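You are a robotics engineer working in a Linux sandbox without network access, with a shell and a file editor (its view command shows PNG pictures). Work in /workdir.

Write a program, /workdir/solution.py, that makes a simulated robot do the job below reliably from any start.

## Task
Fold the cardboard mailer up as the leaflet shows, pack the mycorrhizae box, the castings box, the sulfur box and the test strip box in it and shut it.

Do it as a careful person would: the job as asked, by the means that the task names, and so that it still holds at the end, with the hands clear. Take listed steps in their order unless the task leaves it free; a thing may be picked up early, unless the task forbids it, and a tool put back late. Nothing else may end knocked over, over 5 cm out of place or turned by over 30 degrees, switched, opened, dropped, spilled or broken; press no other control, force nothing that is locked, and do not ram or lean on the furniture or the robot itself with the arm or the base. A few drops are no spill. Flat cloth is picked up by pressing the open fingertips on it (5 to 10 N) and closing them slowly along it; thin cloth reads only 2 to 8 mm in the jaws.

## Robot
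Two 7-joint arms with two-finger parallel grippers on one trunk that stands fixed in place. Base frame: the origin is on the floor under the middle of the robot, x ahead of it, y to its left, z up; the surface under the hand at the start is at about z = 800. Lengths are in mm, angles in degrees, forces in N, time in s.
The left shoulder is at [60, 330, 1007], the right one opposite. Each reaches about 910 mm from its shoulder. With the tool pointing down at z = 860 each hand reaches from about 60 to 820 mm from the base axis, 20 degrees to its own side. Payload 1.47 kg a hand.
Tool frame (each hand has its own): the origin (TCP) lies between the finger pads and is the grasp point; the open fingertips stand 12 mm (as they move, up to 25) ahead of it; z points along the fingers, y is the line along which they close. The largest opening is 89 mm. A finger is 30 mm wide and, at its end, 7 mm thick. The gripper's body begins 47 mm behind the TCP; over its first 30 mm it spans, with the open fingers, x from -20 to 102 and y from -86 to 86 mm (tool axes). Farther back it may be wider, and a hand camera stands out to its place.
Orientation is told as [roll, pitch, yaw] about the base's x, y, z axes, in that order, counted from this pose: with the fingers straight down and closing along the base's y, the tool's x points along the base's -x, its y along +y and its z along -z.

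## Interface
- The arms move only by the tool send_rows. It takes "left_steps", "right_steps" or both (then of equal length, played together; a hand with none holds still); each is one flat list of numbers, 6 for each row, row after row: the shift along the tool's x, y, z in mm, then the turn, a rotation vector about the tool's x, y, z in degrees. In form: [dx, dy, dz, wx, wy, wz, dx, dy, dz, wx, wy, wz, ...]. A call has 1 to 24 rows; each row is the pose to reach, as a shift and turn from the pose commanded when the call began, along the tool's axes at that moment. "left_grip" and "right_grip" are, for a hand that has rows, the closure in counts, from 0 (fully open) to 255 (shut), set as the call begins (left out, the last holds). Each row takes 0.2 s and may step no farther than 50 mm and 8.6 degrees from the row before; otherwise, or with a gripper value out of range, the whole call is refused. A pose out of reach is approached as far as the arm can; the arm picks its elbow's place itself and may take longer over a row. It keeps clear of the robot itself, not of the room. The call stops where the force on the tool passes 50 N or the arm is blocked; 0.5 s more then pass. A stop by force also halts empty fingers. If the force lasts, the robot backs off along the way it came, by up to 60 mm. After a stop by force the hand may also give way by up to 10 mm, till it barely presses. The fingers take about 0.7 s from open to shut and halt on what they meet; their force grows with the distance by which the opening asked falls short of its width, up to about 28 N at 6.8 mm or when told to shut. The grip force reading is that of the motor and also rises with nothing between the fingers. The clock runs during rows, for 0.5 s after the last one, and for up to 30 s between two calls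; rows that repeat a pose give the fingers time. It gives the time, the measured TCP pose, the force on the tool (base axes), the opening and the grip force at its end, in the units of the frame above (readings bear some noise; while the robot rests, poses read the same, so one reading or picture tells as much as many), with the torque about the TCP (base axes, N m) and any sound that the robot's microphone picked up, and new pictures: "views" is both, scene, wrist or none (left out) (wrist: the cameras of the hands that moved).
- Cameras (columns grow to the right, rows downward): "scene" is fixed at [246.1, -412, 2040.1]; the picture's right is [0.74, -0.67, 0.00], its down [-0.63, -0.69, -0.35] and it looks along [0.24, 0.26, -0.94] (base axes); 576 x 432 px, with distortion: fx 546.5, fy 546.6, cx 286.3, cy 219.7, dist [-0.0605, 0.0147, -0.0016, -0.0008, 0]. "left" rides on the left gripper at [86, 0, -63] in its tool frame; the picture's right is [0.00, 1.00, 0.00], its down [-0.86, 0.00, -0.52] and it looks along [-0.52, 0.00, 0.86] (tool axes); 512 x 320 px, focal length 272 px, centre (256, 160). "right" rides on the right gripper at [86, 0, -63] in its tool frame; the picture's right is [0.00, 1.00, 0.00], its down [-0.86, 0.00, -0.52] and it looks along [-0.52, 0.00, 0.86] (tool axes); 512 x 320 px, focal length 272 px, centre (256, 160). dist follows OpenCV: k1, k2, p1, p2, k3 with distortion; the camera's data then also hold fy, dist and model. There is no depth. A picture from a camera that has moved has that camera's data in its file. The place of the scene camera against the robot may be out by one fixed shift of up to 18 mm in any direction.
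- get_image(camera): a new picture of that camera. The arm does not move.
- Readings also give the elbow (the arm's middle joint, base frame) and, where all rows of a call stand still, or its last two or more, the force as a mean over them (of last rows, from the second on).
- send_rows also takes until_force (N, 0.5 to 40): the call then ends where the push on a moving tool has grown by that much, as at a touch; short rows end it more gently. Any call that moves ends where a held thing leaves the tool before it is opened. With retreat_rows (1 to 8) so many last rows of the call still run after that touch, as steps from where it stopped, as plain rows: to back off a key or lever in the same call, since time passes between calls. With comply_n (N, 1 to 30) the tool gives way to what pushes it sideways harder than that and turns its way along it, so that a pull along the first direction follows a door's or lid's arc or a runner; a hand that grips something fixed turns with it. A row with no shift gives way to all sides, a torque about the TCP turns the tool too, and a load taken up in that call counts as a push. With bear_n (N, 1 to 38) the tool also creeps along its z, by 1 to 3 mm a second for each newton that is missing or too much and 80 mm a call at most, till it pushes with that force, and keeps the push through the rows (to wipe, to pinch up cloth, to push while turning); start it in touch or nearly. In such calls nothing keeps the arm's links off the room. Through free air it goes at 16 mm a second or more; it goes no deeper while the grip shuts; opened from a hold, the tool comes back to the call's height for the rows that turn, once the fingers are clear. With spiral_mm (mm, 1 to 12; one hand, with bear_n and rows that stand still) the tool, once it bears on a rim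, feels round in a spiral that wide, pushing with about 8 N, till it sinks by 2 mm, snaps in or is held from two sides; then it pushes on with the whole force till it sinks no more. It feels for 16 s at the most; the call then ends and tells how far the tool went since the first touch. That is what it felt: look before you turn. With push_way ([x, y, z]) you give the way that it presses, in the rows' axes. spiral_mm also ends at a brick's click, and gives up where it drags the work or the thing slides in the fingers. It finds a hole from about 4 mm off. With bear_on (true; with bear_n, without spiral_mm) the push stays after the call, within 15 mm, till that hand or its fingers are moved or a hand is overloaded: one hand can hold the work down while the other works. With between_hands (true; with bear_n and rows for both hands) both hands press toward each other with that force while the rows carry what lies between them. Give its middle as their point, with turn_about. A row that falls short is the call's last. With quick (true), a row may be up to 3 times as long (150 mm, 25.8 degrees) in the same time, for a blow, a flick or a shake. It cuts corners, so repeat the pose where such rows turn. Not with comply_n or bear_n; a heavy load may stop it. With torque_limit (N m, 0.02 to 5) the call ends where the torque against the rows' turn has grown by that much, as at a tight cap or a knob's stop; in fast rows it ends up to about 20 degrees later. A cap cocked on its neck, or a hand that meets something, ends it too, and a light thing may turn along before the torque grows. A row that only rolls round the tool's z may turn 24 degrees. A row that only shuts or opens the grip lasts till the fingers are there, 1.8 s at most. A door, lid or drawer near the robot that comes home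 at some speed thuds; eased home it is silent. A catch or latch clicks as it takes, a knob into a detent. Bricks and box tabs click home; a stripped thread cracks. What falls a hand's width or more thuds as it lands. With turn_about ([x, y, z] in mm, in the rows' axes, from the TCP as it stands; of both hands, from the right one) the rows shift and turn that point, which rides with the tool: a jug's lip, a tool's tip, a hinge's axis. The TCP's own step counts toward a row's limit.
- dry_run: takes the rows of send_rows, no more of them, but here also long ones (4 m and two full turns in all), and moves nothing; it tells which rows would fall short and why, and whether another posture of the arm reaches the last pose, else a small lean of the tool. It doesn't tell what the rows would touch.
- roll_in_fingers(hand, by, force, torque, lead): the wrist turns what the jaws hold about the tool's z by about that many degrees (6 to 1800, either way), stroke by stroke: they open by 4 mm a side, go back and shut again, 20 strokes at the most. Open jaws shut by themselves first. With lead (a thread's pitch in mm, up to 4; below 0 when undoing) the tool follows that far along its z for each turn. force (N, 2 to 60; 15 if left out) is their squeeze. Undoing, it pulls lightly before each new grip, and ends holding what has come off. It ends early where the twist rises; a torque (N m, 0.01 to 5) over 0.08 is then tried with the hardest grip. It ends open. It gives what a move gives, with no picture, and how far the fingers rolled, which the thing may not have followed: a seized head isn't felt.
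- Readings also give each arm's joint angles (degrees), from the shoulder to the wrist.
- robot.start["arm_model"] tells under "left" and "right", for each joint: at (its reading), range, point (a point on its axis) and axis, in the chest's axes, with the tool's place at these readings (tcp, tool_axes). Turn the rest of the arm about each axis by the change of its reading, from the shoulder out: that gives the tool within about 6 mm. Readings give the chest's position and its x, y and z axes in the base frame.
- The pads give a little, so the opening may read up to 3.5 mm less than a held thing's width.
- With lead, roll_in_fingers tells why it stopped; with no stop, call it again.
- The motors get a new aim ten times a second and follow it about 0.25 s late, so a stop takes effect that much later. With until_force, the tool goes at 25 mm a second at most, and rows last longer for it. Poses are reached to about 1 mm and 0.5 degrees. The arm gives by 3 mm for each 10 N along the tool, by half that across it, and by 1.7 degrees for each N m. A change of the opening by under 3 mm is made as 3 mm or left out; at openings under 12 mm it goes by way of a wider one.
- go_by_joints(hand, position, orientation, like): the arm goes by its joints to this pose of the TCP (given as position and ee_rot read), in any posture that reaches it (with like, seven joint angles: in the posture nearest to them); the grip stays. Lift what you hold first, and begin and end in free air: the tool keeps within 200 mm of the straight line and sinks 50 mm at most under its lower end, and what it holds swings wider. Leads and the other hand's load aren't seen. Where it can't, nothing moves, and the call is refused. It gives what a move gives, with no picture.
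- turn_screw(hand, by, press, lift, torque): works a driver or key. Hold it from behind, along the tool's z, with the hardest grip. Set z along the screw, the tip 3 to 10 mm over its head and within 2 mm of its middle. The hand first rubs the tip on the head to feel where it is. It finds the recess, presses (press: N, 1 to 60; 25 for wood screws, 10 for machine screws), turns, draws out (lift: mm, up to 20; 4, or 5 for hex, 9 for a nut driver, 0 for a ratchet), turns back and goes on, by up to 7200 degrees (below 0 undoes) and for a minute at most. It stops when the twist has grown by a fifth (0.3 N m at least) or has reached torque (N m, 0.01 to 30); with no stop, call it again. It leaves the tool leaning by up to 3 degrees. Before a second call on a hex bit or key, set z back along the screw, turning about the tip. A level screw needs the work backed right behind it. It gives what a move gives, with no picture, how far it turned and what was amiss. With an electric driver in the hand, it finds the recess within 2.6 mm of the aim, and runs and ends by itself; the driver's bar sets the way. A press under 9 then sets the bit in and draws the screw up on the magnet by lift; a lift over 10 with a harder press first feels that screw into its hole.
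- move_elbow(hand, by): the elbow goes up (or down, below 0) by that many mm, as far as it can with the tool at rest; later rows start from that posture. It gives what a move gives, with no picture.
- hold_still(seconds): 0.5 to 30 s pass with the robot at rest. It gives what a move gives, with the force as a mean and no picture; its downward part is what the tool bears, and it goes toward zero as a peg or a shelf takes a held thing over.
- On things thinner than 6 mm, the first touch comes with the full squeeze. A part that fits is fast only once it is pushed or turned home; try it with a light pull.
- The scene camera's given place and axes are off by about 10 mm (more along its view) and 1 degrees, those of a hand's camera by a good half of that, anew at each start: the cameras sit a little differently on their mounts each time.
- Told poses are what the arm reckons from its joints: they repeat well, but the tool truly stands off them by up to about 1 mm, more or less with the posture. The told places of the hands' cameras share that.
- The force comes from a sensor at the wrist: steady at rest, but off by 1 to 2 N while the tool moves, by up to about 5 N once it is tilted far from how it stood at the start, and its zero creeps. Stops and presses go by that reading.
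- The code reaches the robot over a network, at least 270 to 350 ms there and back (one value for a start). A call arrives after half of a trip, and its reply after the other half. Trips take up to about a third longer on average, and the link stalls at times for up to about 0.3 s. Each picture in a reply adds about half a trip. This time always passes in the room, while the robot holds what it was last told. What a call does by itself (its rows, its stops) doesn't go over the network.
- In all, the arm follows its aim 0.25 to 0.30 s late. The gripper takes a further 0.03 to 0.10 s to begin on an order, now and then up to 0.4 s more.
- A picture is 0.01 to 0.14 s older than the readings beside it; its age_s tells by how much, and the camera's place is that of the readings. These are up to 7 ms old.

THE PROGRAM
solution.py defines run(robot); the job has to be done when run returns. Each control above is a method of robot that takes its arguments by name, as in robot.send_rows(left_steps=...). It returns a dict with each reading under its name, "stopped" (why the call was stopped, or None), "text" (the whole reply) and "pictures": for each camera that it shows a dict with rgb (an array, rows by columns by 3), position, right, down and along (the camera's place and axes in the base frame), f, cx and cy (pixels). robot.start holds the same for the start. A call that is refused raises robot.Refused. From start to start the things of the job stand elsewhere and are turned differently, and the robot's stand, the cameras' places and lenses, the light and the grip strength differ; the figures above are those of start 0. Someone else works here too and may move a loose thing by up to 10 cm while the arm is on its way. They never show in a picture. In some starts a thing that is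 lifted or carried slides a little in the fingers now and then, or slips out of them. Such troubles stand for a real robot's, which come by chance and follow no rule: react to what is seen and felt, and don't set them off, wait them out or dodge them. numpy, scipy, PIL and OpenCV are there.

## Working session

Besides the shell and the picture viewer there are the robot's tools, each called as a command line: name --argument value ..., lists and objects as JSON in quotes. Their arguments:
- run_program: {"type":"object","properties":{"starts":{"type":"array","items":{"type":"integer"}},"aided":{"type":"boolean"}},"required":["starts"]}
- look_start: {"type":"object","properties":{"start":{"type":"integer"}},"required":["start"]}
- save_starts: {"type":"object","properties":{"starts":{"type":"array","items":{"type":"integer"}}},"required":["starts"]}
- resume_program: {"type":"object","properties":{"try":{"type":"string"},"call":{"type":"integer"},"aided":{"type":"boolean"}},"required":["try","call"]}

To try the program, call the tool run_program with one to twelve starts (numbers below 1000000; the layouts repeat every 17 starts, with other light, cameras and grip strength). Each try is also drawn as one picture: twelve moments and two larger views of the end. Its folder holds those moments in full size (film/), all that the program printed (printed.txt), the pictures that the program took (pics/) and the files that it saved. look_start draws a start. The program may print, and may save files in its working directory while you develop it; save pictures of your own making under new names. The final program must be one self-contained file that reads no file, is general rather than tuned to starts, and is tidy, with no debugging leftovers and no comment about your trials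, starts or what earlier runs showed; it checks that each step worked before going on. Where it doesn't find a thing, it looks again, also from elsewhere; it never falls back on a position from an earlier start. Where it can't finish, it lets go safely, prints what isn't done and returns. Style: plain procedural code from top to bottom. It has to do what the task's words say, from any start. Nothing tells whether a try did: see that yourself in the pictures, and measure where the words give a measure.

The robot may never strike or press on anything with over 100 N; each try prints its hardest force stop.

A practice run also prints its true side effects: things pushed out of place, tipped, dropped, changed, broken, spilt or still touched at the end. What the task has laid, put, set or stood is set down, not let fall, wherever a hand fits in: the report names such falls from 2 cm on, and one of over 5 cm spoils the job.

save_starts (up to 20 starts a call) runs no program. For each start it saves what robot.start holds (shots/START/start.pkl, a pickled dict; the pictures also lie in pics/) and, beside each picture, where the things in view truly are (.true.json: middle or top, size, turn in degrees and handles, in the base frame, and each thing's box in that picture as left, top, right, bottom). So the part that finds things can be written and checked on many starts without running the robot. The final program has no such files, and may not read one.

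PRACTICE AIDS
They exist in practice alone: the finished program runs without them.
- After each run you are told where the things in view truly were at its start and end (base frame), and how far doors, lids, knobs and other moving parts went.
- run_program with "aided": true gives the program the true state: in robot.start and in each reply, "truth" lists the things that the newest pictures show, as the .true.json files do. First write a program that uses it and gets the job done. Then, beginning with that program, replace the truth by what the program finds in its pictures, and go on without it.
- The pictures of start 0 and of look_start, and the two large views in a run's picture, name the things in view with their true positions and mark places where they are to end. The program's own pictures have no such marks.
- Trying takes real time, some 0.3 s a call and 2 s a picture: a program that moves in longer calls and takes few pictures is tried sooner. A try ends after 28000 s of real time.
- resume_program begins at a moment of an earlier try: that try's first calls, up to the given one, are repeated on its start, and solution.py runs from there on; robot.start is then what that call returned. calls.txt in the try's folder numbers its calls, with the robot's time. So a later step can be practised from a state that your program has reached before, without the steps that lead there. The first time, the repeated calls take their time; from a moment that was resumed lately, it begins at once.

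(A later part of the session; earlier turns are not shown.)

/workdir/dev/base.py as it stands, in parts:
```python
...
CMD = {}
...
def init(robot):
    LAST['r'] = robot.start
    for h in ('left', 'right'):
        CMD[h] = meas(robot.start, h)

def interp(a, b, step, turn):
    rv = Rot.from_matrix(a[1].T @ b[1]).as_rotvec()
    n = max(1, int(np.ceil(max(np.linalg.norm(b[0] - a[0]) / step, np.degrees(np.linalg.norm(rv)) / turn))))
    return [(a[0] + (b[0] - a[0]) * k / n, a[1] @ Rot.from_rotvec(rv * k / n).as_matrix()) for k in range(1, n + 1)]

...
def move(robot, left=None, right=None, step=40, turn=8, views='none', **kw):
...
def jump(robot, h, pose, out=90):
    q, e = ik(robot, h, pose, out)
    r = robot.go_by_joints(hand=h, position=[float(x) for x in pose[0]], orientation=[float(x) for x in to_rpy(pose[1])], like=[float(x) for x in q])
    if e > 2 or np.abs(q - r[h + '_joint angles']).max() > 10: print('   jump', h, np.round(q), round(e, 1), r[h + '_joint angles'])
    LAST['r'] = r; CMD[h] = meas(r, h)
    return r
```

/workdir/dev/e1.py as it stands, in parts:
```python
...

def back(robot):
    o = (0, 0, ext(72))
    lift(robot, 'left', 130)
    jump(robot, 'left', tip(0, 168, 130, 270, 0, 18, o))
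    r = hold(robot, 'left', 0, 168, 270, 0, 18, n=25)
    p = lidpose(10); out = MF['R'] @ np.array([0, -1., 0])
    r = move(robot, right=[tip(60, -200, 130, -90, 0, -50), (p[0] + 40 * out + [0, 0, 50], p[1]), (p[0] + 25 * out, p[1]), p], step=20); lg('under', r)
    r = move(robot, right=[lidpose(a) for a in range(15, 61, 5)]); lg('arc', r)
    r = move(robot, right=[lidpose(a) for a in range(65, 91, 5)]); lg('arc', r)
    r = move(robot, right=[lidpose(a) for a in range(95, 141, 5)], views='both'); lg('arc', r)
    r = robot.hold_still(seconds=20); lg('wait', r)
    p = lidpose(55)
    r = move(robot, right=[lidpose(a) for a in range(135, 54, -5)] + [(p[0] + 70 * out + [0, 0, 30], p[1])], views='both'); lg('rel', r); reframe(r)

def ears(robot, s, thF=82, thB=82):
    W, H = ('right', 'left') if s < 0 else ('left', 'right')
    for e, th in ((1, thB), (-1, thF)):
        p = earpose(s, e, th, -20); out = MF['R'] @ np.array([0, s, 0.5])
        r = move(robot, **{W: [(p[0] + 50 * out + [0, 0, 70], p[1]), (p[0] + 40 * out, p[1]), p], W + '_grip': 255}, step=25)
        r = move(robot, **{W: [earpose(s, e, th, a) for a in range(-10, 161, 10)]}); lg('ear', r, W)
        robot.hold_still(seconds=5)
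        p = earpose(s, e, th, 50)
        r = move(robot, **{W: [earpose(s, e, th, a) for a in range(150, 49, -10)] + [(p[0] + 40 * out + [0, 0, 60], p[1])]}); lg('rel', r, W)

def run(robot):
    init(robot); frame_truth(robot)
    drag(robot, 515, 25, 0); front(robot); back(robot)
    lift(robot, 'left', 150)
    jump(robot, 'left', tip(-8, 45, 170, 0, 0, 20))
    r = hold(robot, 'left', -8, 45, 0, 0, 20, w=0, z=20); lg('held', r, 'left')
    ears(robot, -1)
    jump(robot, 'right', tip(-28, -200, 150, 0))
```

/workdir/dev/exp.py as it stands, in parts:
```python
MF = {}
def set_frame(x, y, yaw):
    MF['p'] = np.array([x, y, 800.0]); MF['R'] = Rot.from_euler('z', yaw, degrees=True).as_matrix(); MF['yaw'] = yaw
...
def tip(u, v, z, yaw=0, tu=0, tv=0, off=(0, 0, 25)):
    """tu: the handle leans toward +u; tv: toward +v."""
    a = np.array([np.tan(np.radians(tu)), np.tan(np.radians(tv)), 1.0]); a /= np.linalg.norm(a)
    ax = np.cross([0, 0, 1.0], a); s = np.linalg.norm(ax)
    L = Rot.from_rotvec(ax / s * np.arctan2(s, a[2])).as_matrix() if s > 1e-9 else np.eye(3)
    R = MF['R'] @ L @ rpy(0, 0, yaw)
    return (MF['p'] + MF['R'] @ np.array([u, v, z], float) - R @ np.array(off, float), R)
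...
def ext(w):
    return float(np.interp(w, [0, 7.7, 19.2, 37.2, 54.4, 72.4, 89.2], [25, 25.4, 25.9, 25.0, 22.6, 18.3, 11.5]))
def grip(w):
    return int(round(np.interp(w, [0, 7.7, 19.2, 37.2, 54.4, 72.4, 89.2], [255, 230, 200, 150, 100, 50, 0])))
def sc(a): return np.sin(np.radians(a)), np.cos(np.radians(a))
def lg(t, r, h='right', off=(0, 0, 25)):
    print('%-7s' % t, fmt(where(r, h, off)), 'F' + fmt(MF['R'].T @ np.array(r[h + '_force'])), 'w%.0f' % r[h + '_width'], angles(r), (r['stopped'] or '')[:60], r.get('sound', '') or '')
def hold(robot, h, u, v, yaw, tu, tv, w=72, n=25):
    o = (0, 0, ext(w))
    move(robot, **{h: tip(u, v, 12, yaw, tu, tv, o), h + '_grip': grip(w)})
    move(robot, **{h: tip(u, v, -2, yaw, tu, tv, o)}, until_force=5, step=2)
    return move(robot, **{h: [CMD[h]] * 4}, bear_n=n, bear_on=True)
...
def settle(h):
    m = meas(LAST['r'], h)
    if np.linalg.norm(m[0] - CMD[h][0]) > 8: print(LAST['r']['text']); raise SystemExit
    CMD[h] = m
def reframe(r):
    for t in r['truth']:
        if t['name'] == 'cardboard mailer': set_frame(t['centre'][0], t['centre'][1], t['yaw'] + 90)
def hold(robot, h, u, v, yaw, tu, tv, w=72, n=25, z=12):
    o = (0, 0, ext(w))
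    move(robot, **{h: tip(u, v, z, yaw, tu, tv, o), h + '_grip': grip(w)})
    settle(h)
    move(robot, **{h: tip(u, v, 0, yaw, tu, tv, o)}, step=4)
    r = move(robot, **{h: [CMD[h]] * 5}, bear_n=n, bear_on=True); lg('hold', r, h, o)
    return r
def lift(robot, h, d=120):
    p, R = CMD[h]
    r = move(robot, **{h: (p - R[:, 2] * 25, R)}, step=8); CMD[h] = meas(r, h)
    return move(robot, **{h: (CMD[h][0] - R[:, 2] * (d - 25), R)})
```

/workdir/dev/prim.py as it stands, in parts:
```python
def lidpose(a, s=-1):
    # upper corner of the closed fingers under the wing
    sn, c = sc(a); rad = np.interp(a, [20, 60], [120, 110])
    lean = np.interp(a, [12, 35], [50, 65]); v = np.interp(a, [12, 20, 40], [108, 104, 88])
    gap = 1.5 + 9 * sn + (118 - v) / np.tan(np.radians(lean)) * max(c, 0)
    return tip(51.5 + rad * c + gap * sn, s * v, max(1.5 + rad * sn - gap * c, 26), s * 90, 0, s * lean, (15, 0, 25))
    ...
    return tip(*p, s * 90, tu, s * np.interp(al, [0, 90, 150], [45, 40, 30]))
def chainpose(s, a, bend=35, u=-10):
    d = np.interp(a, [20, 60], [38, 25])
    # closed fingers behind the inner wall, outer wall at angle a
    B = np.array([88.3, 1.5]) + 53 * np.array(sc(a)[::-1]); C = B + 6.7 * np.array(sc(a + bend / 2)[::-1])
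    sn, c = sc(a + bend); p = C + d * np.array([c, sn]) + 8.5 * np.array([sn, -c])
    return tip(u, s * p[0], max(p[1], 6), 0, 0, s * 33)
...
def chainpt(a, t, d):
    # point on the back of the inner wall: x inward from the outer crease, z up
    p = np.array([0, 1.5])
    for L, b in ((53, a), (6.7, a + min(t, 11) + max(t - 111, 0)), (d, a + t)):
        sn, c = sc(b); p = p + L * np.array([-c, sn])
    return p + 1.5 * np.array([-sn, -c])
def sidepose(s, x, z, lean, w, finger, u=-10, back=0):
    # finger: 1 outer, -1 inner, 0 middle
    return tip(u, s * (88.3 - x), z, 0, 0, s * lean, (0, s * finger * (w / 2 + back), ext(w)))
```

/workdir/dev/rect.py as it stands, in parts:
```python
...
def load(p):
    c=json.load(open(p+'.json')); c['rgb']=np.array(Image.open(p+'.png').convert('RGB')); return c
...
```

```bash
cd /workdir; cat runs/029_start9/calls.txt | sed -n '28,34p' | tr '\n' ';'; python3 - <<'E'
s=open('dev/e1.py').read()
a=s.index('def back(robot)'); b=s.index('def ears(')
s=s[:a]+'''def back(robot):
    o = (0, 0, ext(72)); out = MF['R'] @ np.array([0, -1., 0])
    lift(robot, 'left', 130)
    jump(robot, 'left', tip(-15, 0, 130, 0, -15, 0, o))
    r = hold(robot, 'left', -15, 0, 0, -15, 0, n=25, z=20)
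    p = lidpose(10)
    r = move(robot, right=[tip(60, -200, 130, -90, 0, -50), (p[0] + 40 * out + [0, 0, 50], p[1]), (p[0] + 25 * out, p[1]), p], step=20); lg('under', r)
    r = move(robot, right=[lidpose(a) for a in range(15, 106, 5)]); lg('arc', r)
    r = move(robot, right=[lidpose(a) for a in range(100, 39, -10)]); lg('rel', r)
    lift(robot, 'left', 130)
    jump(robot, 'left', tip(0, 160, 130, 270, 0, 20, o))
    r = hold(robot, 'left', 0, 160, 270, 0, 20, n=25)
    r = move(robot, right=[lidpose(a) for a in range(45, 71, 5)]); lg('arc', r)
    r = move(robot, right=[lidpose(a) for a in range(75, 101, 5)]); lg('arc', r)
    r = move(robot, right=[lidpose(a) for a in range(105, 146, 5)], views='both'); lg('arc', r)
    r = robot.hold_still(seconds=20); lg('wait', r)
    p = lidpose(55)
    r = move(robot, right=[lidpose(a) for a in range(135, 54, -10)] + [(p[0] + 70 * out + [0, 0, 30], p[1])], views='both'); lg('rel', r); reframe(r)

'''+s[b:]
s=s.replace("    ears(robot, -1)\n    jump(robot, 'right', tip(-28, -200, 150, 0))\n","")
open('dev/e1.py','w').write(s)
E
cat dev/base.py dev/m9.py dev/exp.py dev/prim.py dev/e1.py > solution.py
```

```text
28 94.2 s send_rows;29 96.1 s send_rows;30 97.5 s send_rows;31 100.1 s go_by_joints;32 101.6 s send_rows;33 103.7 s send_rows;34 105.5 s send_rows;
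```

run_program --starts '[9]' --aided true

```text
start 9: the program ran to its end; ended at 183 s after 54 calls; force stops 0; side effects: kit box is still touched; mister is still touched; picture: runs/030_start9/film.png
truly, at the start (base frame, mm): cardboard mailer middle [599.0, 67.0, 801.0], turned -100.0 degrees; mycorrhizae box middle [522.0, 305.0, 810.0], turned -31.0 degrees; cardboard mailer inside top [603.0, 66.0, 803.0], turned -100.0 degrees; castings box middle [617.0, 309.0, 810.0], turned -9.0 degrees; sulfur box middle [499.0, -262.0, 810.0], turned 16.0 degrees; test strip box middle [615.0, -255.0, 810.0], turned 11.0 degrees; cardboard mailer right front ear middle [505.0, -26.0, 801.0], turned to -0.0 degrees (shut 90.0, open 0.0); cardboard mailer right inner wall middle [569.0, -105.0, 801.0], turned to -0.0 degrees (shut 90.0, open 0.0); cardboard mailer right wall top middle [574.0, -76.0, 801.0], turned to -0.0 degrees (shut 90.0, open 0.0); cardboard mailer right outer wall middle [579.0, -47.0, 801.0], turned to -0.0 degrees (shut 90.0, open 0.0); cardboard mailer front wall middle [522.0, 80.0, 801.0], turned to 0.0 degrees (shut 90.0, open 0.0); cardboard mailer right back ear middle [656.0, -52.0, 801.0], turned to 0.0 degrees (shut 90.0, open 0.0); cardboard mailer back wall middle [676.0, 53.0, 801.0], turned to -0.0 degrees (shut 90.0, open 0.0); cardboard mailer left front ear middle [542.0, 185.0, 801.0], turned to -0.0 degrees (shut 90.0, open 0.0); cardboard mailer right lid wing middle [735.0, -55.0, 801.0], turned to 0.0 degrees (shut 90.0, open 0.0); cardboard mailer lid middle [751.0, 40.0, 801.0], turned to -0.0 degrees (shut 90.0, open 0.0)
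truly, at the end (base frame, mm): cardboard mailer middle [519.0, 29.0, 801.0], turned -89.0 degrees; mycorrhizae box middle [522.0, 305.0, 810.0], turned -31.0 degrees; cardboard mailer inside top [523.0, 29.0, 803.0], turned -89.0 degrees; castings box middle [617.0, 309.0, 810.0], turned -9.0 degrees; sulfur box middle [499.0, -262.0, 810.0], turned 16.0 degrees; test strip box middle [615.0, -255.0, 810.0], turned 11.0 degrees; cardboard mailer left outer wall middle [517.0, 144.0, 802.0], turned to 0.0 degrees (shut 90.0, open 0.0); cardboard mailer front wall middle [461.0, 28.0, 827.0], turned to 74.3 degrees (shut 90.0, open 0.0); cardboard mailer left front ear middle [458.0, 135.0, 826.0], turned to -1.3 degrees (shut 90.0, open 0.0); cardboard mailer back wall middle [574.0, 30.0, 828.0], turned to 81.8 degrees (shut 90.0, open 0.0); cardboard mailer left back ear middle [572.0, 137.0, 826.0], turned to -0.9 degrees (shut 90.0, open 0.0); cardboard mailer left wall top middle [516.0, 174.0, 802.0], turned to -0.4 degrees (shut 90.0, open 0.0); cardboard mailer left lid wing middle [582.0, 126.0, 904.0], turned to 0.1 degrees (shut 90.0, open 0.0); cardboard mailer right lid wing middle [579.0, -65.0, 905.0], turned to 20.8 degrees (shut 90.0, open 0.0); cardboard mailer lid middle [584.0, 30.0, 904.0], turned to 1.4 degrees (shut 90.0, open 0.0); cardboard mailer left inner wall middle [515.0, 203.0, 802.0], turned to 0.3 degrees (shut 90.0, open 0.0)
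truly, parts that move: cardboard mailer right front ear turns from 90 (shut) to 0 (open) degrees: -0 at the start, -2.2 to -0 on the way, -1.6 at the end; cardboard mailer right inner wall turns from 90 (shut) to 0 (open) degrees: -0 at the start, -0 to 0.1 on the way, 0.1 at the end; cardboard mailer right wall top turns from 90 (shut) to 0 (open) degrees: -0 at the start, -0.1 to -0 on the way, -0.1 at the end; cardboard mailer right outer wall turns from 90 (shut) to 0 (open) degrees: -0 at the start, -0 to 2.4 on the way, 0 at the end; cardboard mailer front wall turns from 90 (shut) to 0 (open) degrees: 0 at the start, 0 to 135.5 on the way, 74.3 at the end; cardboard mailer right back ear turns from 90 (shut) to 0 (open) degrees: 0 at the start, -6.7 to 0.1 on the way, -0.9 at the end; cardboard mailer back wall turns from 90 (shut) to 0 (open) degrees: -0 at the start, -0 to 103.7 on the way, 81.8 at the end; cardboard mailer left front ear turns from 90 (shut) to 0 (open) degrees: -0 at the start, -2.2 to -0 on the way, -1.3 at the end
(59.8,-155.3,1.8) F(0.9,-2.0,3.8) w0 @[518, 31, 802] 2 tilt0  
up      (65.2,-174.7,121.1) F(-0.1,0.0,-0.1) w0 @[519, 31, 802] 2 tilt0  
hold    (78.1,9.2,5.5) F(-3.5,3.8,26.3) w74 @[519, 31, 802] 2 tilt0  
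table   (-109.9,-30.6,0.2) F(0.5,-0.0,2.2) w45 @[519, 31, 802] 2 tilt0  
pre     (-103.2,-30.2,-0.1) F(-8.7,-1.7,5.6) w46 @[519, 31, 802] 2 tilt0  
arc     (-94.6,-31.4,47.4) F(-8.0,-2.2,0.8) w46 @[522, 31, 815] 2 tilt15 B=15.1 F=6.8 low=0.6  
arc     (-20.2,-29.8,130.0) F(-1.0,0.8,-1.3) w45 @[545, 31, 846] 2 tilt59 B=58.8 F=5.5 low=2.3 row=2  
off     (-117.5,-30.3,65.1) F(-0.2,0.2,-0.3) w45 @[525, 31, 824] 2 tilt25 B=24.7 F=1.3 low=1.6 row=1.5  
under   (-90.9,-30.8,13.5) F(-0.2,0.2,0.1) w0 @[525, 31, 823] 2 tilt25 B=24.4 F=1.3 low=1.6 row=1.5  
lift    (-91.0,-30.6,13.8) F(-0.2,0.3,-0.1) w0 @[525, 31, 823] 2 tilt25 B=24.4 F=1.3 row=1.3  
hold    (11.1,-2.3,10.2) F(-2.7,4.9,26.4) w74 @[521, 30, 810] 2 tilt9 B=24 F=17 low=2.2 row=2.2  
push    (-22.1,-29.2,31.6) F(-4.3,-0.5,2.4) w0 @[520, 30, 801] 2 tilt0 B=23.8 F=135 lfe=-1.2 rfe=-1.2  
rel     (-98.3,-179.9,129.7) F(0.1,0.2,-0.2) w0 @[520, 30, 801] 2 tilt0 B=23.8 F=80.6 lfe=-1.3 rfe=-1.3  
hold    (-14.6,-1.5,5.5) F(-7.8,5.7,23.1) w74 @[520, 30, 801] 2 tilt0 B=23.7 F=80.6 lfe=-1.3 rfe=-1.3  
under   (172.3,-115.9,13.2) F(-0.2,0.1,0.0) w0 @[521, 30, 801] 2 tilt0 B=23.7 F=80.6 lfe=-1.3 rfe=-1.3  
arc     (33.8,-93.7,96.1) F(2.3,0.6,-0.3) w0 @[521, 30, 801] 2 tilt0 B=103.7 F=80.6 LID=5.8 lfe=-1.3 rfe=-1.3 rlw=10.2  
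rel     (151.6,-93.9,47.2) F(-0.1,0.4,-0.3) w0 @[521, 30, 801] 2 tilt0 B=47.3 F=80.6 LID=1 lfe=-1.3 rfe=-1.3 rlw=1.4  
hold    (1.6,160.2,5.7) F(-7.1,5.6,25.2) w74 @[521, 30, 802] 2 tilt0 B=47.3 LID=1 lfe=-1.3 rlw=1.4  
arc     (102.9,-93.5,85.3) F(0.7,0.4,-0.4) w0 @[521, 30, 803] 2 tilt1 LID=1.2 lfe=-1.3 rlw=4.3  
arc     (43.8,-94.1,97.7) F(1.9,-0.9,0.1) w0 @[520, 29, 805] 2 tilt2 LID=3 lfe=-1.3 low=1.6 rlw=7.5  
arc     (-33.4,-94.4,57.7) F(3.5,-0.5,3.3) w0 @[519, 29, 802] 1 tilt0 lbe=-3.7 lfe=-1.3 rbe=-3.6 rfe=-1.6 rlw=38.1  
wait    (-34.4,-94.2,56.9) F(1.6,-1.2,3.0) w0 @[519, 29, 802] 1 tilt0 lbe=-6.7 lfe=-1.3 rbe=-6.7 rfe=-1.6 rlw=39  
rel     (130.1,-161.7,98.0) F(0.3,0.2,0.2) w0 @[519, 29, 802] 1 tilt0 B=81.9 lbe=-0.9 lfe=-1.3 rbe=-0.9 rlw=20.8  
hold    (-7.1,45.0,2.7) F(-8.9,10.1,22.4) w0 @[519, 29, 801] 1 tilt0 B=81.8 F=74.3 LID=1.4 lbe=-0.9 lfe=-1.3 rlw=20.8  
held    (-7.1,45.0,2.7) F(-8.9,10.1,22.4) w0 @[519, 29, 801] 1 tilt0 B=81.8 F=74.3 LID=1.4 lbe=-0.9 lfe=-1.3 rlw=20.8
```

```bash
cd /workdir; cat > dev/top.py <<'E'
import pickle, numpy as np, cv2, json
P=np.load('dev/true_poses.npy')
def proj(c,X):
    d=X-np.array(c['position']); x=d@np.array(c['right']); y=d@np.array(c['down']); z=d@np.array(c['along'])
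    x,y=x/z,y/z
    if 'dist' in c:
        k1,k2,p1,p2,k3=c['dist']; r=x*x+y*y; g=1+k1*r+k2*r*r+k3*r**3
        x,y=x*g+2*p1*x*y+p2*(r+2*x*x), y*g+p1*(r+2*y*y)+2*p2*x*y
    return np.stack([c['f']*x+c['cx'], c.get('fy',c['f'])*y+c['cy']],-1)
if __name__=='__main__':
  T=[]
  for i in range(17):
    c=pickle.load(open(f'shots/{i}/start.pkl','rb'))['pictures']['scene']
    xs=np.arange(1000,250,-3.); ys=np.arange(650,-650,-3.)
    X=np.stack([*np.meshgrid(xs,ys,indexing='ij'),np.full((len(xs),len(ys)),800.)],-1)
    q=proj(c,X).astype('f4'); im=cv2.remap(c['rgb'],q[...,0],q[...,1],cv2.INTER_LINEAR)
    for y in (-400,0,400): cv2.line(im,(int((650-y)/3),0),(int((650-y)/3),250),(255,0,255),1)
    for x in (500,700): cv2.line(im,(0,int((1000-x)/3)),(434,int((1000-x)/3)),(255,0,255),1)
    cv2.putText(im,str(i),(3,15),0,0.6,(255,255,0),2); T.append(im)
  T.append(T[0]*0)
  cv2.imwrite('v/a.png',np.vstack([np.hstack(T[i:i+3]) for i in range(0,18,3)])[...,::-1])
E
python3 dev/top.py
```

```text
(no output)
```

View /workdir/v/a.png

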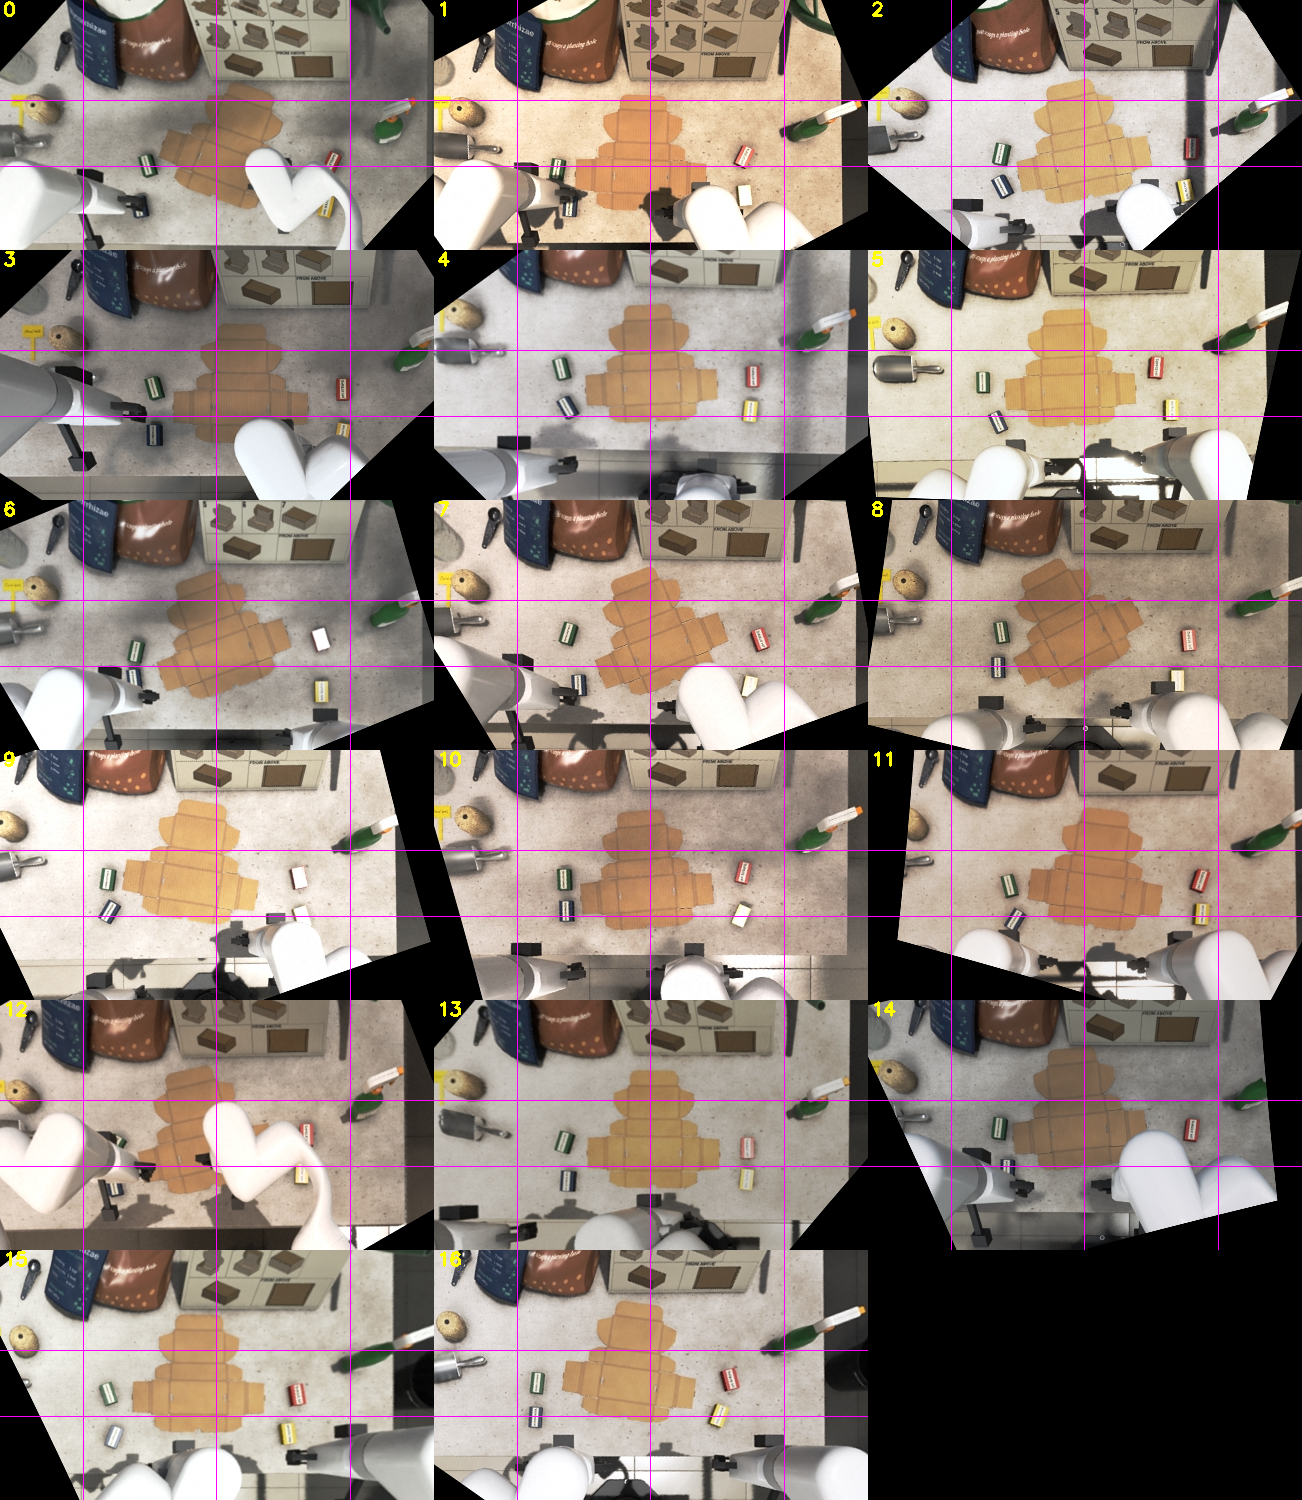

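```bash
cd /workdir; cat > dev/e2.py <<'E'
def earpose(s, e, th, al, rho=33):
    sw, cw = sc(th); er = np.array([e * cw, 0, sw]); en = np.array([-e * sw, 0, cw]); eo = np.array([0, s, 0.])
    sa, ca = sc(al); d = ca * eo + sa * en; n = -sa * eo + ca * en
    gap = 1.5 + 7 * abs(ca) + 12 * abs(sa)
    p = np.array([e * 51.5, s * 85, 1.5]) + rho * d - gap * n + 15 * er
    p[2] = max(p[2], 17)
    tu = np.interp(al, [0, 90, 150], [20, 0, -15]) * e
    return tip(*p, s * 90, tu, s * np.interp(al, [0, 90, 150], [35, 35, 30]))
def run(robot):
    init(robot); set_frame(519, 29, 1); s = -1; W = 'right'
    for e, th in ((1, 85), (-1, 85)):
        p = earpose(s, e, th, -25); out = MF['R'] @ np.array([0, s, 0.7])
        r = move(robot, **{W: [(p[0] + 25 * out + [0, 0, 70], p[1]), (p[0] + 25 * out, p[1]), p], W + '_grip': 255}, step=25); lg('at', r, W)
        for a in range(15, 151, 15):
            r = move(robot, **{W: [earpose(s, e, th, b) for b in (a - 7.5, a)]}); lg('ear%d' % a, r, W)
        robot.hold_still(seconds=5)
        p = earpose(s, e, th, 50)
        r = move(robot, **{W: [earpose(s, e, th, a) for a in range(140, 49, -10)] + [(p[0] + 25 * out + [0, 0, 60], p[1])]}, views='both'); lg('rel', r, W)
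    jump(robot, 'right', tip(-28, -200, 150, 0))
E
cat dev/base.py dev/m9.py dev/exp.py dev/prim.py dev/e2.py > solution.py
```

```text
(no output)
```

resume_program --try "030_start9" --call 54 --aided true

```text
start 9: the program ran to its end; ended at 234 s after 27 calls; force stops 0; side effects: kit box is still touched; picture: runs/031_start9/film.png
truly, at the start (base frame, mm): cardboard mailer middle [599.0, 67.0, 801.0], turned -100.0 degrees; mycorrhizae box middle [522.0, 305.0, 810.0], turned -31.0 degrees; cardboard mailer inside top [603.0, 66.0, 803.0], turned -100.0 degrees; castings box middle [617.0, 309.0, 810.0], turned -9.0 degrees; sulfur box middle [499.0, -262.0, 810.0], turned 16.0 degrees; test strip box middle [615.0, -255.0, 810.0], turned 11.0 degrees; cardboard mailer right front ear middle [505.0, -26.0, 801.0], turned to -0.0 degrees (shut 90.0, open 0.0); cardboard mailer right inner wall middle [569.0, -105.0, 801.0], turned to -0.0 degrees (shut 90.0, open 0.0); cardboard mailer right wall top middle [574.0, -76.0, 801.0], turned to -0.0 degrees (shut 90.0, open 0.0); cardboard mailer right outer wall middle [579.0, -47.0, 801.0], turned to -0.0 degrees (shut 90.0, open 0.0); cardboard mailer front wall middle [522.0, 80.0, 801.0], turned to 0.0 degrees (shut 90.0, open 0.0); cardboard mailer right back ear middle [656.0, -52.0, 801.0], turned to 0.0 degrees (shut 90.0, open 0.0); cardboard mailer back wall middle [676.0, 53.0, 801.0], turned to -0.0 degrees (shut 90.0, open 0.0); cardboard mailer left front ear middle [542.0, 185.0, 801.0], turned to -0.0 degrees (shut 90.0, open 0.0); cardboard mailer right lid wing middle [735.0, -55.0, 801.0], turned to 0.0 degrees (shut 90.0, open 0.0); cardboard mailer lid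 middle [751.0, 40.0, 801.0], turned to -0.0 degrees (shut 90.0, open 0.0)
truly, at the end (base frame, mm): cardboard mailer middle [520.0, 28.0, 801.0], turned -89.0 degrees; mycorrhizae box middle [522.0, 305.0, 810.0], turned -31.0 degrees; cardboard mailer inside top [524.0, 28.0, 803.0], turned -89.0 degrees; castings box middle [617.0, 309.0, 810.0], turned -9.0 degrees; sulfur box middle [499.0, -262.0, 810.0], turned 16.0 degrees; test strip box middle [615.0, -255.0, 810.0], turned 11.0 degrees; cardboard mailer left outer wall middle [518.0, 143.0, 802.0], turned to 0.0 degrees (shut 90.0, open 0.0); cardboard mailer front wall middle [462.0, 27.0, 827.0], turned to 75.9 degrees (shut 90.0, open 0.0); cardboard mailer left front ear middle [460.0, 134.0, 826.0], turned to -1.3 degrees (shut 90.0, open 0.0); cardboard mailer back wall middle [580.0, 29.0, 827.0], turned to 71.1 degrees (shut 90.0, open 0.0); cardboard mailer left back ear middle [578.0, 136.0, 825.0], turned to -0.9 degrees (shut 90.0, open 0.0); cardboard mailer left wall top middle [517.0, 173.0, 802.0], turned to -0.3 degrees (shut 90.0, open 0.0); cardboard mailer left inner wall middle [517.0, 202.0, 802.0], turned to 0.3 degrees (shut 90.0, open 0.0); cardboard mailer left lid wing middle [603.0, 126.0, 900.0], turned to 0.1 degrees (shut 90.0, open 0.0); cardboard mailer lid middle [604.0, 30.0, 899.0], turned to 0.6 degrees (shut 90.0, open 0.0); cardboard mailer right front ear middle [486.0, -60.0, 831.0], turned to 83.4 degrees (shut 90.0, open 0.0)
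truly, parts that move: cardboard mailer right front ear turns from 90 (shut) to 0 (open) degrees: -0 at the start, -2.2 to 143.2 on the way, 83.4 at the end; cardboard mailer right inner wall turns from 90 (shut) to 0 (open) degrees: -0 at the start, -0 to 0.1 on the way, 0.1 at the end; cardboard mailer right wall top turns from 90 (shut) to 0 (open) degrees: -0 at the start, -0.1 to -0 on the way, -0.1 at the end; cardboard mailer right outer wall turns from 90 (shut) to 0 (open) degrees: -0 at the start, -0 to 2.4 on the way, 0 at the end; cardboard mailer front wall turns from 90 (shut) to 0 (open) degrees: 0 at the start, 0 to 135.5 on the way, 75.9 at the end; cardboard mailer right back ear turns from 90 (shut) to 0 (open) degrees: 0 at the start, -6.2 to 141 on the way, 82.3 at the end; cardboard mailer back wall turns from 90 (shut) to 0 (open) degrees: -0 at the start, -0 to 103.8 on the way, 71.1 at the end; cardboard mailer left front ear turns from 90 (shut) to 0 (open) degrees: -0 at the start, -2.2 to -0 on the way, -1.3 at the end
=76.2 lbe=-0.9 lfe=-1.3 rbe=38.2 rlw=21.4  
ear60   (31.8,-117.0,18.7) F(1.2,-0.4,0.2) w0 @[519, 29, 801] 1 tilt0 B=90.5 F=76.2 lbe=-0.9 lfe=-1.3 rbe=52.9 rlw=21.4  
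ear75   (24.2,-109.2,20.1) F(0.7,-0.9,0.5) w0 @[519, 29, 801] 1 tilt0 B=89.8 F=76.2 lbe=-0.9 lfe=-1.3 rbe=71.5 rlw=21.4  
ear90   (19.8,-100.1,20.4) F(0.6,-0.7,-0.1) w0 @[519, 29, 801] 1 tilt0 B=88.3 F=76.2 lfe=-1.3 rbe=87.9 rfe=-1.5 rlw=21.4  
ear105  (17.4,-93.8,21.1) F(0.5,-3.7,1.0) w0 @[519, 29, 801] 1 tilt0 B=85 F=76.2 lfe=-1.3 rbe=98.3 rfe=-1.5 rlw=37.5  
ear120  (17.2,-84.2,21.6) F(-0.4,-3.2,1.7) w0 @[519, 29, 801] 1 tilt0 B=81.4 F=76.2 lbe=-0.9 lfe=-1.3 rbe=113.2 rfe=-1.5 rlw=59.1  
ear135  (18.2,-74.3,21.1) F(-0.5,-2.3,1.3) w0 @[519, 29, 801] 1 tilt0 B=79.9 F=76.2 lbe=-0.9 lfe=-1.3 rbe=126.5 rfe=-1.5 rlw=77  
ear150  (24.7,-65.2,19.8) F(0.1,-2.3,0.4) w0 @[519, 29, 801] 1 tilt0 B=78.5 F=76.2 lbe=-0.9 lfe=-1.3 rbe=141 rfe=-1.5 rlw=92.3  
rel     (37.0,-144.3,96.2) F(0.1,-0.0,-0.3) w0 @[519, 28, 801] 1 tilt0 B=79.5 F=76.2 LID=1.1 lbe=-0.9 lfe=-1.3 rbe=82.3 rlw=53.1  
at      (-78.7,-110.5,18.0) F(0.2,-0.1,-0.2) w0 @[520, 28, 801] 1 tilt0 B=79.5 F=76.2 lbe=-0.9 lfe=-1.3 rfe=-1.5  
ear15   (-55.6,-121.4,18.0) F(-1.1,-0.1,-1.0) w0 @[520, 28, 801] 1 tilt0 B=79.5 F=82.9 lbe=-0.9 lfe=-1.3 rfe=15.7  
ear30   (-48.5,-121.7,18.4) F(-1.2,0.1,-0.5) w0 @[520, 28, 801] 1 tilt0 B=79.5 F=87.4 lbe=-0.9 lfe=-1.3 rfe=22.6  
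ear45   (-40.5,-120.6,19.0) F(-1.0,-0.5,-1.1) w0 @[520, 28, 801] 1 tilt0 B=79.5 F=90.9 lbe=-0.9 lfe=-1.3 rbe=82.3 rfe=34.7  
ear60   (-32.5,-116.3,19.5) F(-0.5,-1.2,0.3) w0 @[520, 28, 801] 1 tilt0 B=79.5 F=92 lbe=-0.9 lfe=-1.3 rbe=82.3 rfe=51.6  
ear75   (-25.5,-109.3,19.5) F(-1.0,-0.7,-0.6) w0 @[520, 28, 801] 1 tilt0 B=79.5 F=91.5 lbe=-0.9 lfe=-1.3 rbe=82.3 rfe=70.5  
ear90   (-20.4,-99.2,20.5) F(-0.3,-0.7,-0.2) w0 @[520, 28, 801] 1 tilt0 B=79.5 F=89.3 lbe=-0.9 lfe=-1.3 rbe=82.3 rfe=89.8  
ear105  (-18.1,-92.3,20.7) F(-0.1,-0.9,-0.1) w0 @[520, 28, 801] 1 tilt0 B=79.5 F=87.3 lbe=-0.9 lfe=-1.3 rbe=82.3 rfe=103.4  
ear120  (-16.8,-83.2,20.3) F(-0.0,-1.1,0.3) w0 @[520, 28, 801] 1 tilt0 B=79.5 F=84.7 lbe=-0.9 lfe=-1.3 rbe=82.3 rfe=117  
ear135  (-19.1,-73.8,21.1) F(0.5,-1.0,0.1) w0 @[520, 28, 801] 1 tilt0 B=73 F=80.4 lbe=-0.9 lfe=-1.3 rbe=82.3 rfe=129.4  
ear150  (-25.3,-64.4,20.0) F(0.3,-0.6,-0.2) w0 @[520, 28, 801] 1 tilt0 B=71.1 F=76.7 lbe=-0.9 lfe=-1.3 rbe=82.3 rfe=143.2  
rel     (-38.0,-144.7,96.5) F(-0.2,0.1,0.0) w0 @[520, 28, 801] 1 tilt0 B=71.1 F=75.9 lbe=-0.9 lfe=-1.3 rfe=83.4
```

```bash
cd /workdir; tail -3 runs/031_start9/calls.txt; python3 - <<'E'
s=open('dev/e2.py').read()
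a=s.index('def run(')
p=open('dev/prim.py').read()
i=p.index('def earpose'); j=p.index('def chainpose')
open('dev/prim.py','w').write(p[:i]+s[:a]+p[j:])
E
cat > dev/e2.py <<'E'
def side(robot, s):
    W, H = ('right', 'left') if s < 0 else ('left', 'right')
    w = 45; oa = (0, s * w / 2, ext(w)); U = -26
    def at(v, z, lean=6): return tip(U, s * v, z, 0, 0, s * lean, oa)
    move(robot, **{W: [at(203.5, 60), at(203.5, 8)], W + '_grip': grip(w)}); settle(W)
    r = move(robot, **{W: at(203.5, -1.0)}, step=3); lg('table', r, W, oa)
    def arc(a):
        sn, c = sc(a); return at(144.5 + 46 * c, -1 + 46 * sn, np.interp(a, [20, 70], [6, 30]))
    r = move(robot, **{W: arc(0)}, step=3); lg('pre', r, W, oa)
    r = move(robot, **{W: [arc(a) for a in range(5, 61, 5)]}); lg('arc', r, W, oa)
    r = move(robot, **{W: sidepose(s, *chainpt(5, 65, 32), 35, w, 1, U)}, step=4); lg('deep', r, W, oa)
    for A in ((10, 20, 30), (40, 50, 60), (70, 80, 90, 95)):
        r = move(robot, **{W: [sidepose(s, *chainpt(a, 65, 32), 35, w, 1, np.interp(a, [5, 50], [U, -5])) for a in A]}); lg('sweep', r, W, oa)
    robot.hold_still(seconds=3)
    r = move(robot, **{W: [sidepose(s, *chainpt(a, 55, 32), 35, w, 1, -5) for a in (80, 65)] + [sidepose(s, -50, 110, 35, w, 1, -5), sidepose(s, -105, 115, 38, 40, -1, -5)]}, views='both'); lg('rel', r, W, oa)
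    w = 40; oi = (0, -s * w / 2, ext(w))
    r = move(robot, **{W: sidepose(s, -85, 70, 38, w, -1, -5), W + '_grip': grip(w)}); lg('behind', r, W, oi)
    for A in (((40, 35), (50, 42)), ((60, 50), (70, 57)), ((80, 65), (90, 72))):
        r = move(robot, **{W: [sidepose(s, *chainpt(a, t, 30), 38, w, -1, -5, np.interp(a + t, [90, 170], [7, 0])) for a, t in A]}, step=8); lg('sweep2', r, W, oi)
    for z, l in ((47, 25), (45, 10), (38, 0), (22, 0)):
        r = move(robot, **{W: sidepose(s, -2, z, l, w, 1, -5)}, step=5, turn=5, views='both' if z == 22 else 'none'); lg('roll', r, W, oa)
    for w in (28, 18, 10, 0):
        r = move(robot, **{W: [sidepose(s, -2, 22, 0, max(w, 10), 1, -5)] * 3, W + '_grip': grip(w)}); lg('close', r, W)
    r = move(robot, **{W: sidepose(s, -2, 12, 0, 10, 1, -5)}, step=2, views='both'); lg('down', r, W)
    r = move(robot, **{W: [CMD[W]] * 3, W + '_grip': grip(30)}); lg('open', r, W)
    r = move(robot, **{W: sidepose(s, 3, 120, 0, 30, 0, -5)}, views='both'); lg('up', r, W)
def run(robot):
    init(robot); set_frame(520, 28, 1); side(robot, -1)
E
cat dev/base.py dev/m9.py dev/exp.py dev/prim.py dev/e2.py > solution.py
```

```text
79 227.7 s hold_still
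80 231.1 s send_rows
81 234.0 s go_by_joints
```

resume_program --try "031_start9" --call 81 --aided true

```text
start 9: the program ran to its end; ended at 281 s after 25 calls; force stops 0; side effects: kit box is still touched; picture: runs/032_start9/film.png
truly, at the start (base frame, mm): cardboard mailer middle [599.0, 67.0, 801.0], turned -100.0 degrees; mycorrhizae box middle [522.0, 305.0, 810.0], turned -31.0 degrees; cardboard mailer inside top [603.0, 66.0, 803.0], turned -100.0 degrees; castings box middle [617.0, 309.0, 810.0], turned -9.0 degrees; sulfur box middle [499.0, -262.0, 810.0], turned 16.0 degrees; test strip box middle [615.0, -255.0, 810.0], turned 11.0 degrees; cardboard mailer right front ear middle [505.0, -26.0, 801.0], turned to -0.0 degrees (shut 90.0, open 0.0); cardboard mailer right inner wall middle [569.0, -105.0, 801.0], turned to -0.0 degrees (shut 90.0, open 0.0); cardboard mailer right wall top middle [574.0, -76.0, 801.0], turned to -0.0 degrees (shut 90.0, open 0.0); cardboard mailer right outer wall middle [579.0, -47.0, 801.0], turned to -0.0 degrees (shut 90.0, open 0.0); cardboard mailer front wall middle [522.0, 80.0, 801.0], turned to 0.0 degrees (shut 90.0, open 0.0); cardboard mailer right back ear middle [656.0, -52.0, 801.0], turned to 0.0 degrees (shut 90.0, open 0.0); cardboard mailer back wall middle [676.0, 53.0, 801.0], turned to -0.0 degrees (shut 90.0, open 0.0); cardboard mailer left front ear middle [542.0, 185.0, 801.0], turned to -0.0 degrees (shut 90.0, open 0.0); cardboard mailer right lid wing middle [735.0, -55.0, 801.0], turned to 0.0 degrees (shut 90.0, open 0.0); cardboard mailer lid middle [751.0, 40.0, 801.0], turned to -0.0 degrees (shut 90.0, open 0.0)
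truly, at the end (base frame, mm): cardboard mailer middle [520.0, 24.0, 801.0], turned -89.0 degrees; mycorrhizae box middle [522.0, 305.0, 810.0], turned -31.0 degrees; cardboard mailer inside top [524.0, 24.0, 803.0], turned -89.0 degrees; castings box middle [617.0, 309.0, 810.0], turned -9.0 degrees; sulfur box middle [499.0, -262.0, 810.0], turned 16.0 degrees; test strip box middle [615.0, -255.0, 810.0], turned 11.0 degrees; cardboard mailer left outer wall middle [519.0, 139.0, 802.0], turned to 0.0 degrees (shut 90.0, open 0.0); cardboard mailer front wall middle [462.0, 24.0, 827.0], turned to 76.0 degrees (shut 90.0, open 0.0); cardboard mailer left front ear middle [461.0, 131.0, 826.0], turned to -1.2 degrees (shut 90.0, open 0.0); cardboard mailer right inner wall middle [521.0, -78.0, 866.0], turned to 69.5 degrees (shut 90.0, open 0.0); cardboard mailer right lid wing middle [588.0, -63.0, 905.0], turned to 53.0 degrees (shut 90.0, open 0.0); cardboard mailer back wall middle [580.0, 25.0, 827.0], turned to 73.0 degrees (shut 90.0, open 0.0); cardboard mailer left back ear middle [578.0, 132.0, 825.0], turned to -0.8 degrees (shut 90.0, open 0.0); cardboard mailer right wall top middle [522.0, -97.0, 847.0], turned to 19.2 degrees (shut 90.0, open 0.0); cardboard mailer right front ear middle [485.0, -64.0, 831.0], turned to 83.4 degrees (shut 90.0, open 0.0); cardboard mailer right back ear middle [559.0, -63.0, 832.0], turned to 82.3 degrees (shut 90.0, open 0.0)
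truly, parts that move: cardboard mailer right front ear turns from 90 (shut) to 0 (open) degrees: -0 at the start, -1.5 to 143.2 on the way, 83.4 at the end; cardboard mailer right inner wall turns from 90 (shut) to 0 (open) degrees: -0 at the start, -0 to 126.1 on the way, 69.5 at the end; cardboard mailer right wall top turns from 90 (shut) to 0 (open) degrees: -0 at the start, -0.1 to 38.5 on the way, 19.2 at the end; cardboard mailer right outer wall turns from 90 (shut) to 0 (open) degrees: -0 at the start, -0 to 94.2 on the way, 89.4 at the end; cardboard mailer front wall turns from 90 (shut) to 0 (open) degrees: 0 at the start, 0 to 92 on the way, 76 at the end; cardboard mailer right back ear turns from 90 (shut) to 0 (open) degrees: 0 at the start, -0.9 to 141 on the way, 82.3 at the end; cardboard mailer back wall turns from 90 (shut) to 0 (open) degrees: -0 at the start, -0 to 90.5 on the way, 73 at the end; cardboard mailer left front ear turns from 90 (shut) to 0 (open) degrees: -0 at the start, -1.3 to -0 on the way, -1.2 at the end
=54.2 rwt=11.9  
sweep   (-5.0,-53.3,73.6) F(-0.5,-0.2,1.8) w45 @[520, 28, 801] 1 tilt0 B=71.1 F=75.9 lbe=-0.9 lfe=-1.3 rfe=89.3 riw=62.1 rlw=53.1 row=89.5 rwt=12  
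rel     (-6.2,-227.5,89.4) F(-0.1,-0.2,-0.3) w45 @[520, 28, 801] 1 tilt0 B=71.1 F=75.9 lbe=-0.9 lfe=-1.3 riw=33.8 rwt=1.4  
behind  (-4.8,-174.0,69.7) F(0.0,0.0,0.0) w39 @[520, 28, 801] 1 tilt0 B=71.1 F=75.9 lbe=-0.9 lfe=-1.3 riw=33.8 row=48.6 rwt=1.4  
sweep2  (-4.8,-131.8,73.7) F(0.2,0.2,-0.3) w39 @[520, 28, 801] 1 tilt0 B=71.1 F=75.9 lbe=-0.9 lfe=-1.3 rfe=83.4 riw=33.8 row=53.6 rwt=1.4  
sweep2  (-4.9,-94.5,80.1) F(-0.0,-0.4,-0.1) w39 @[520, 28, 801] 1 tilt0 B=71.1 F=75.9 lfe=-1.3 rbe=84.3 rfe=85.4 riw=37.3 rlw=53.1 row=77.2 rwt=2.8  
sweep2  (-4.7,-61.2,71.4) F(0.1,-1.4,1.4) w39 @[520, 28, 801] 1 tilt0 B=71.1 F=75.8 lfe=-1.3 rbe=101.7 rfe=105.8 riw=52.9 rlw=53.1 row=94 rwt=9.3  
roll    (-5.4,-93.7,47.5) F(-1.4,-0.8,2.0) w39 @[520, 28, 801] 1 tilt0 B=71.1 F=75.8 lfe=-1.3 rbe=102.4 rfe=106.9 riw=65.3 rlw=53.1 row=94.2 rwt=12.9  
roll    (-4.6,-93.4,45.6) F(-0.5,-0.6,1.9) w39 @[520, 28, 801] 1 tilt0 B=71.1 F=75.8 lfe=-1.3 rbe=101.8 rfe=105.8 riw=88.2 rlw=53.1 row=94 rwt=13.2  
roll    (-4.9,-93.8,38.5) F(-0.2,0.0,1.6) w39 @[520, 28, 801] 1 tilt0 B=71.1 F=75.7 lbe=-0.8 lfe=-1.3 rbe=90.6 rfe=90.3 riw=111.8 row=90.5 rwt=11.4  
roll    (-4.8,-93.2,22.9) F(0.3,0.3,2.3) w39 @[520, 28, 801] 1 tilt0 B=71.1 F=75.7 lbe=-0.8 lfe=-1.3 rbe=90.1 rfe=89.9 riw=126.1 row=90.4 rwt=10.4  
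close   (-5.1,-74.9,22.2) F(3.5,5.9,-0.2) w31 @[520, 27, 801] 1 tilt0 B=71.2 F=75.7 lbe=-0.8 lfe=-1.3 rbe=89.7 rfe=89.7 riw=124.9 row=90.2 rwt=19.9  
close   (-5.7,-78.4,22.2) F(3.3,7.0,-0.1) w28 @[520, 26, 801] 1 tilt0 B=71.5 F=75.7 lbe=-0.8 lfe=-1.3 rbe=89.4 rfe=89.5 riw=120.9 row=89.8 rwt=28.1  
close   (-5.9,-80.8,22.4) F(1.8,8.7,-0.2) w26 @[520, 25, 801] 1 tilt0 B=71.7 F=75.7 lbe=-0.8 lfe=-1.3 rbe=89.4 rfe=89.4 riw=118.7 row=89.8 rwt=33.4  
close   (-5.6,-81.5,22.5) F(0.7,7.5,-0.2) w24 @[520, 24, 801] 1 tilt0 B=72.1 F=75.8 lbe=-0.8 lfe=-1.3 rbe=89.4 rfe=89.4 riw=117.7 row=89.7 rwt=36.5  
down    (-5.7,-81.9,22.2) F(-6.6,0.7,17.6) w24 @[520, 24, 801] 1 tilt0 B=72.5 F=75.9 lbe=-0.8 lfe=-1.3 rbe=89.4 rfe=89.4 riw=117 row=89.7 rwt=38.5  
open    (-6.0,-81.0,23.5) F(0.4,1.5,2.4) w30 @[520, 24, 801] 1 tilt0 B=72.9 F=76 lbe=-0.8 lfe=-1.3 rbe=89.2 rfe=89.3 riw=113.5 row=89.4 rwt=35.7  
up      (-5.6,-86.4,120.6) F(-0.0,-0.2,-0.1) w30 @[520, 24, 801] 1 tilt0 B=73 F=76 lbe=-0.8 lfe=-1.3 rbe=82.3 rfe=83.4 riw=69.6 rlw=53 rwt=19.2
```

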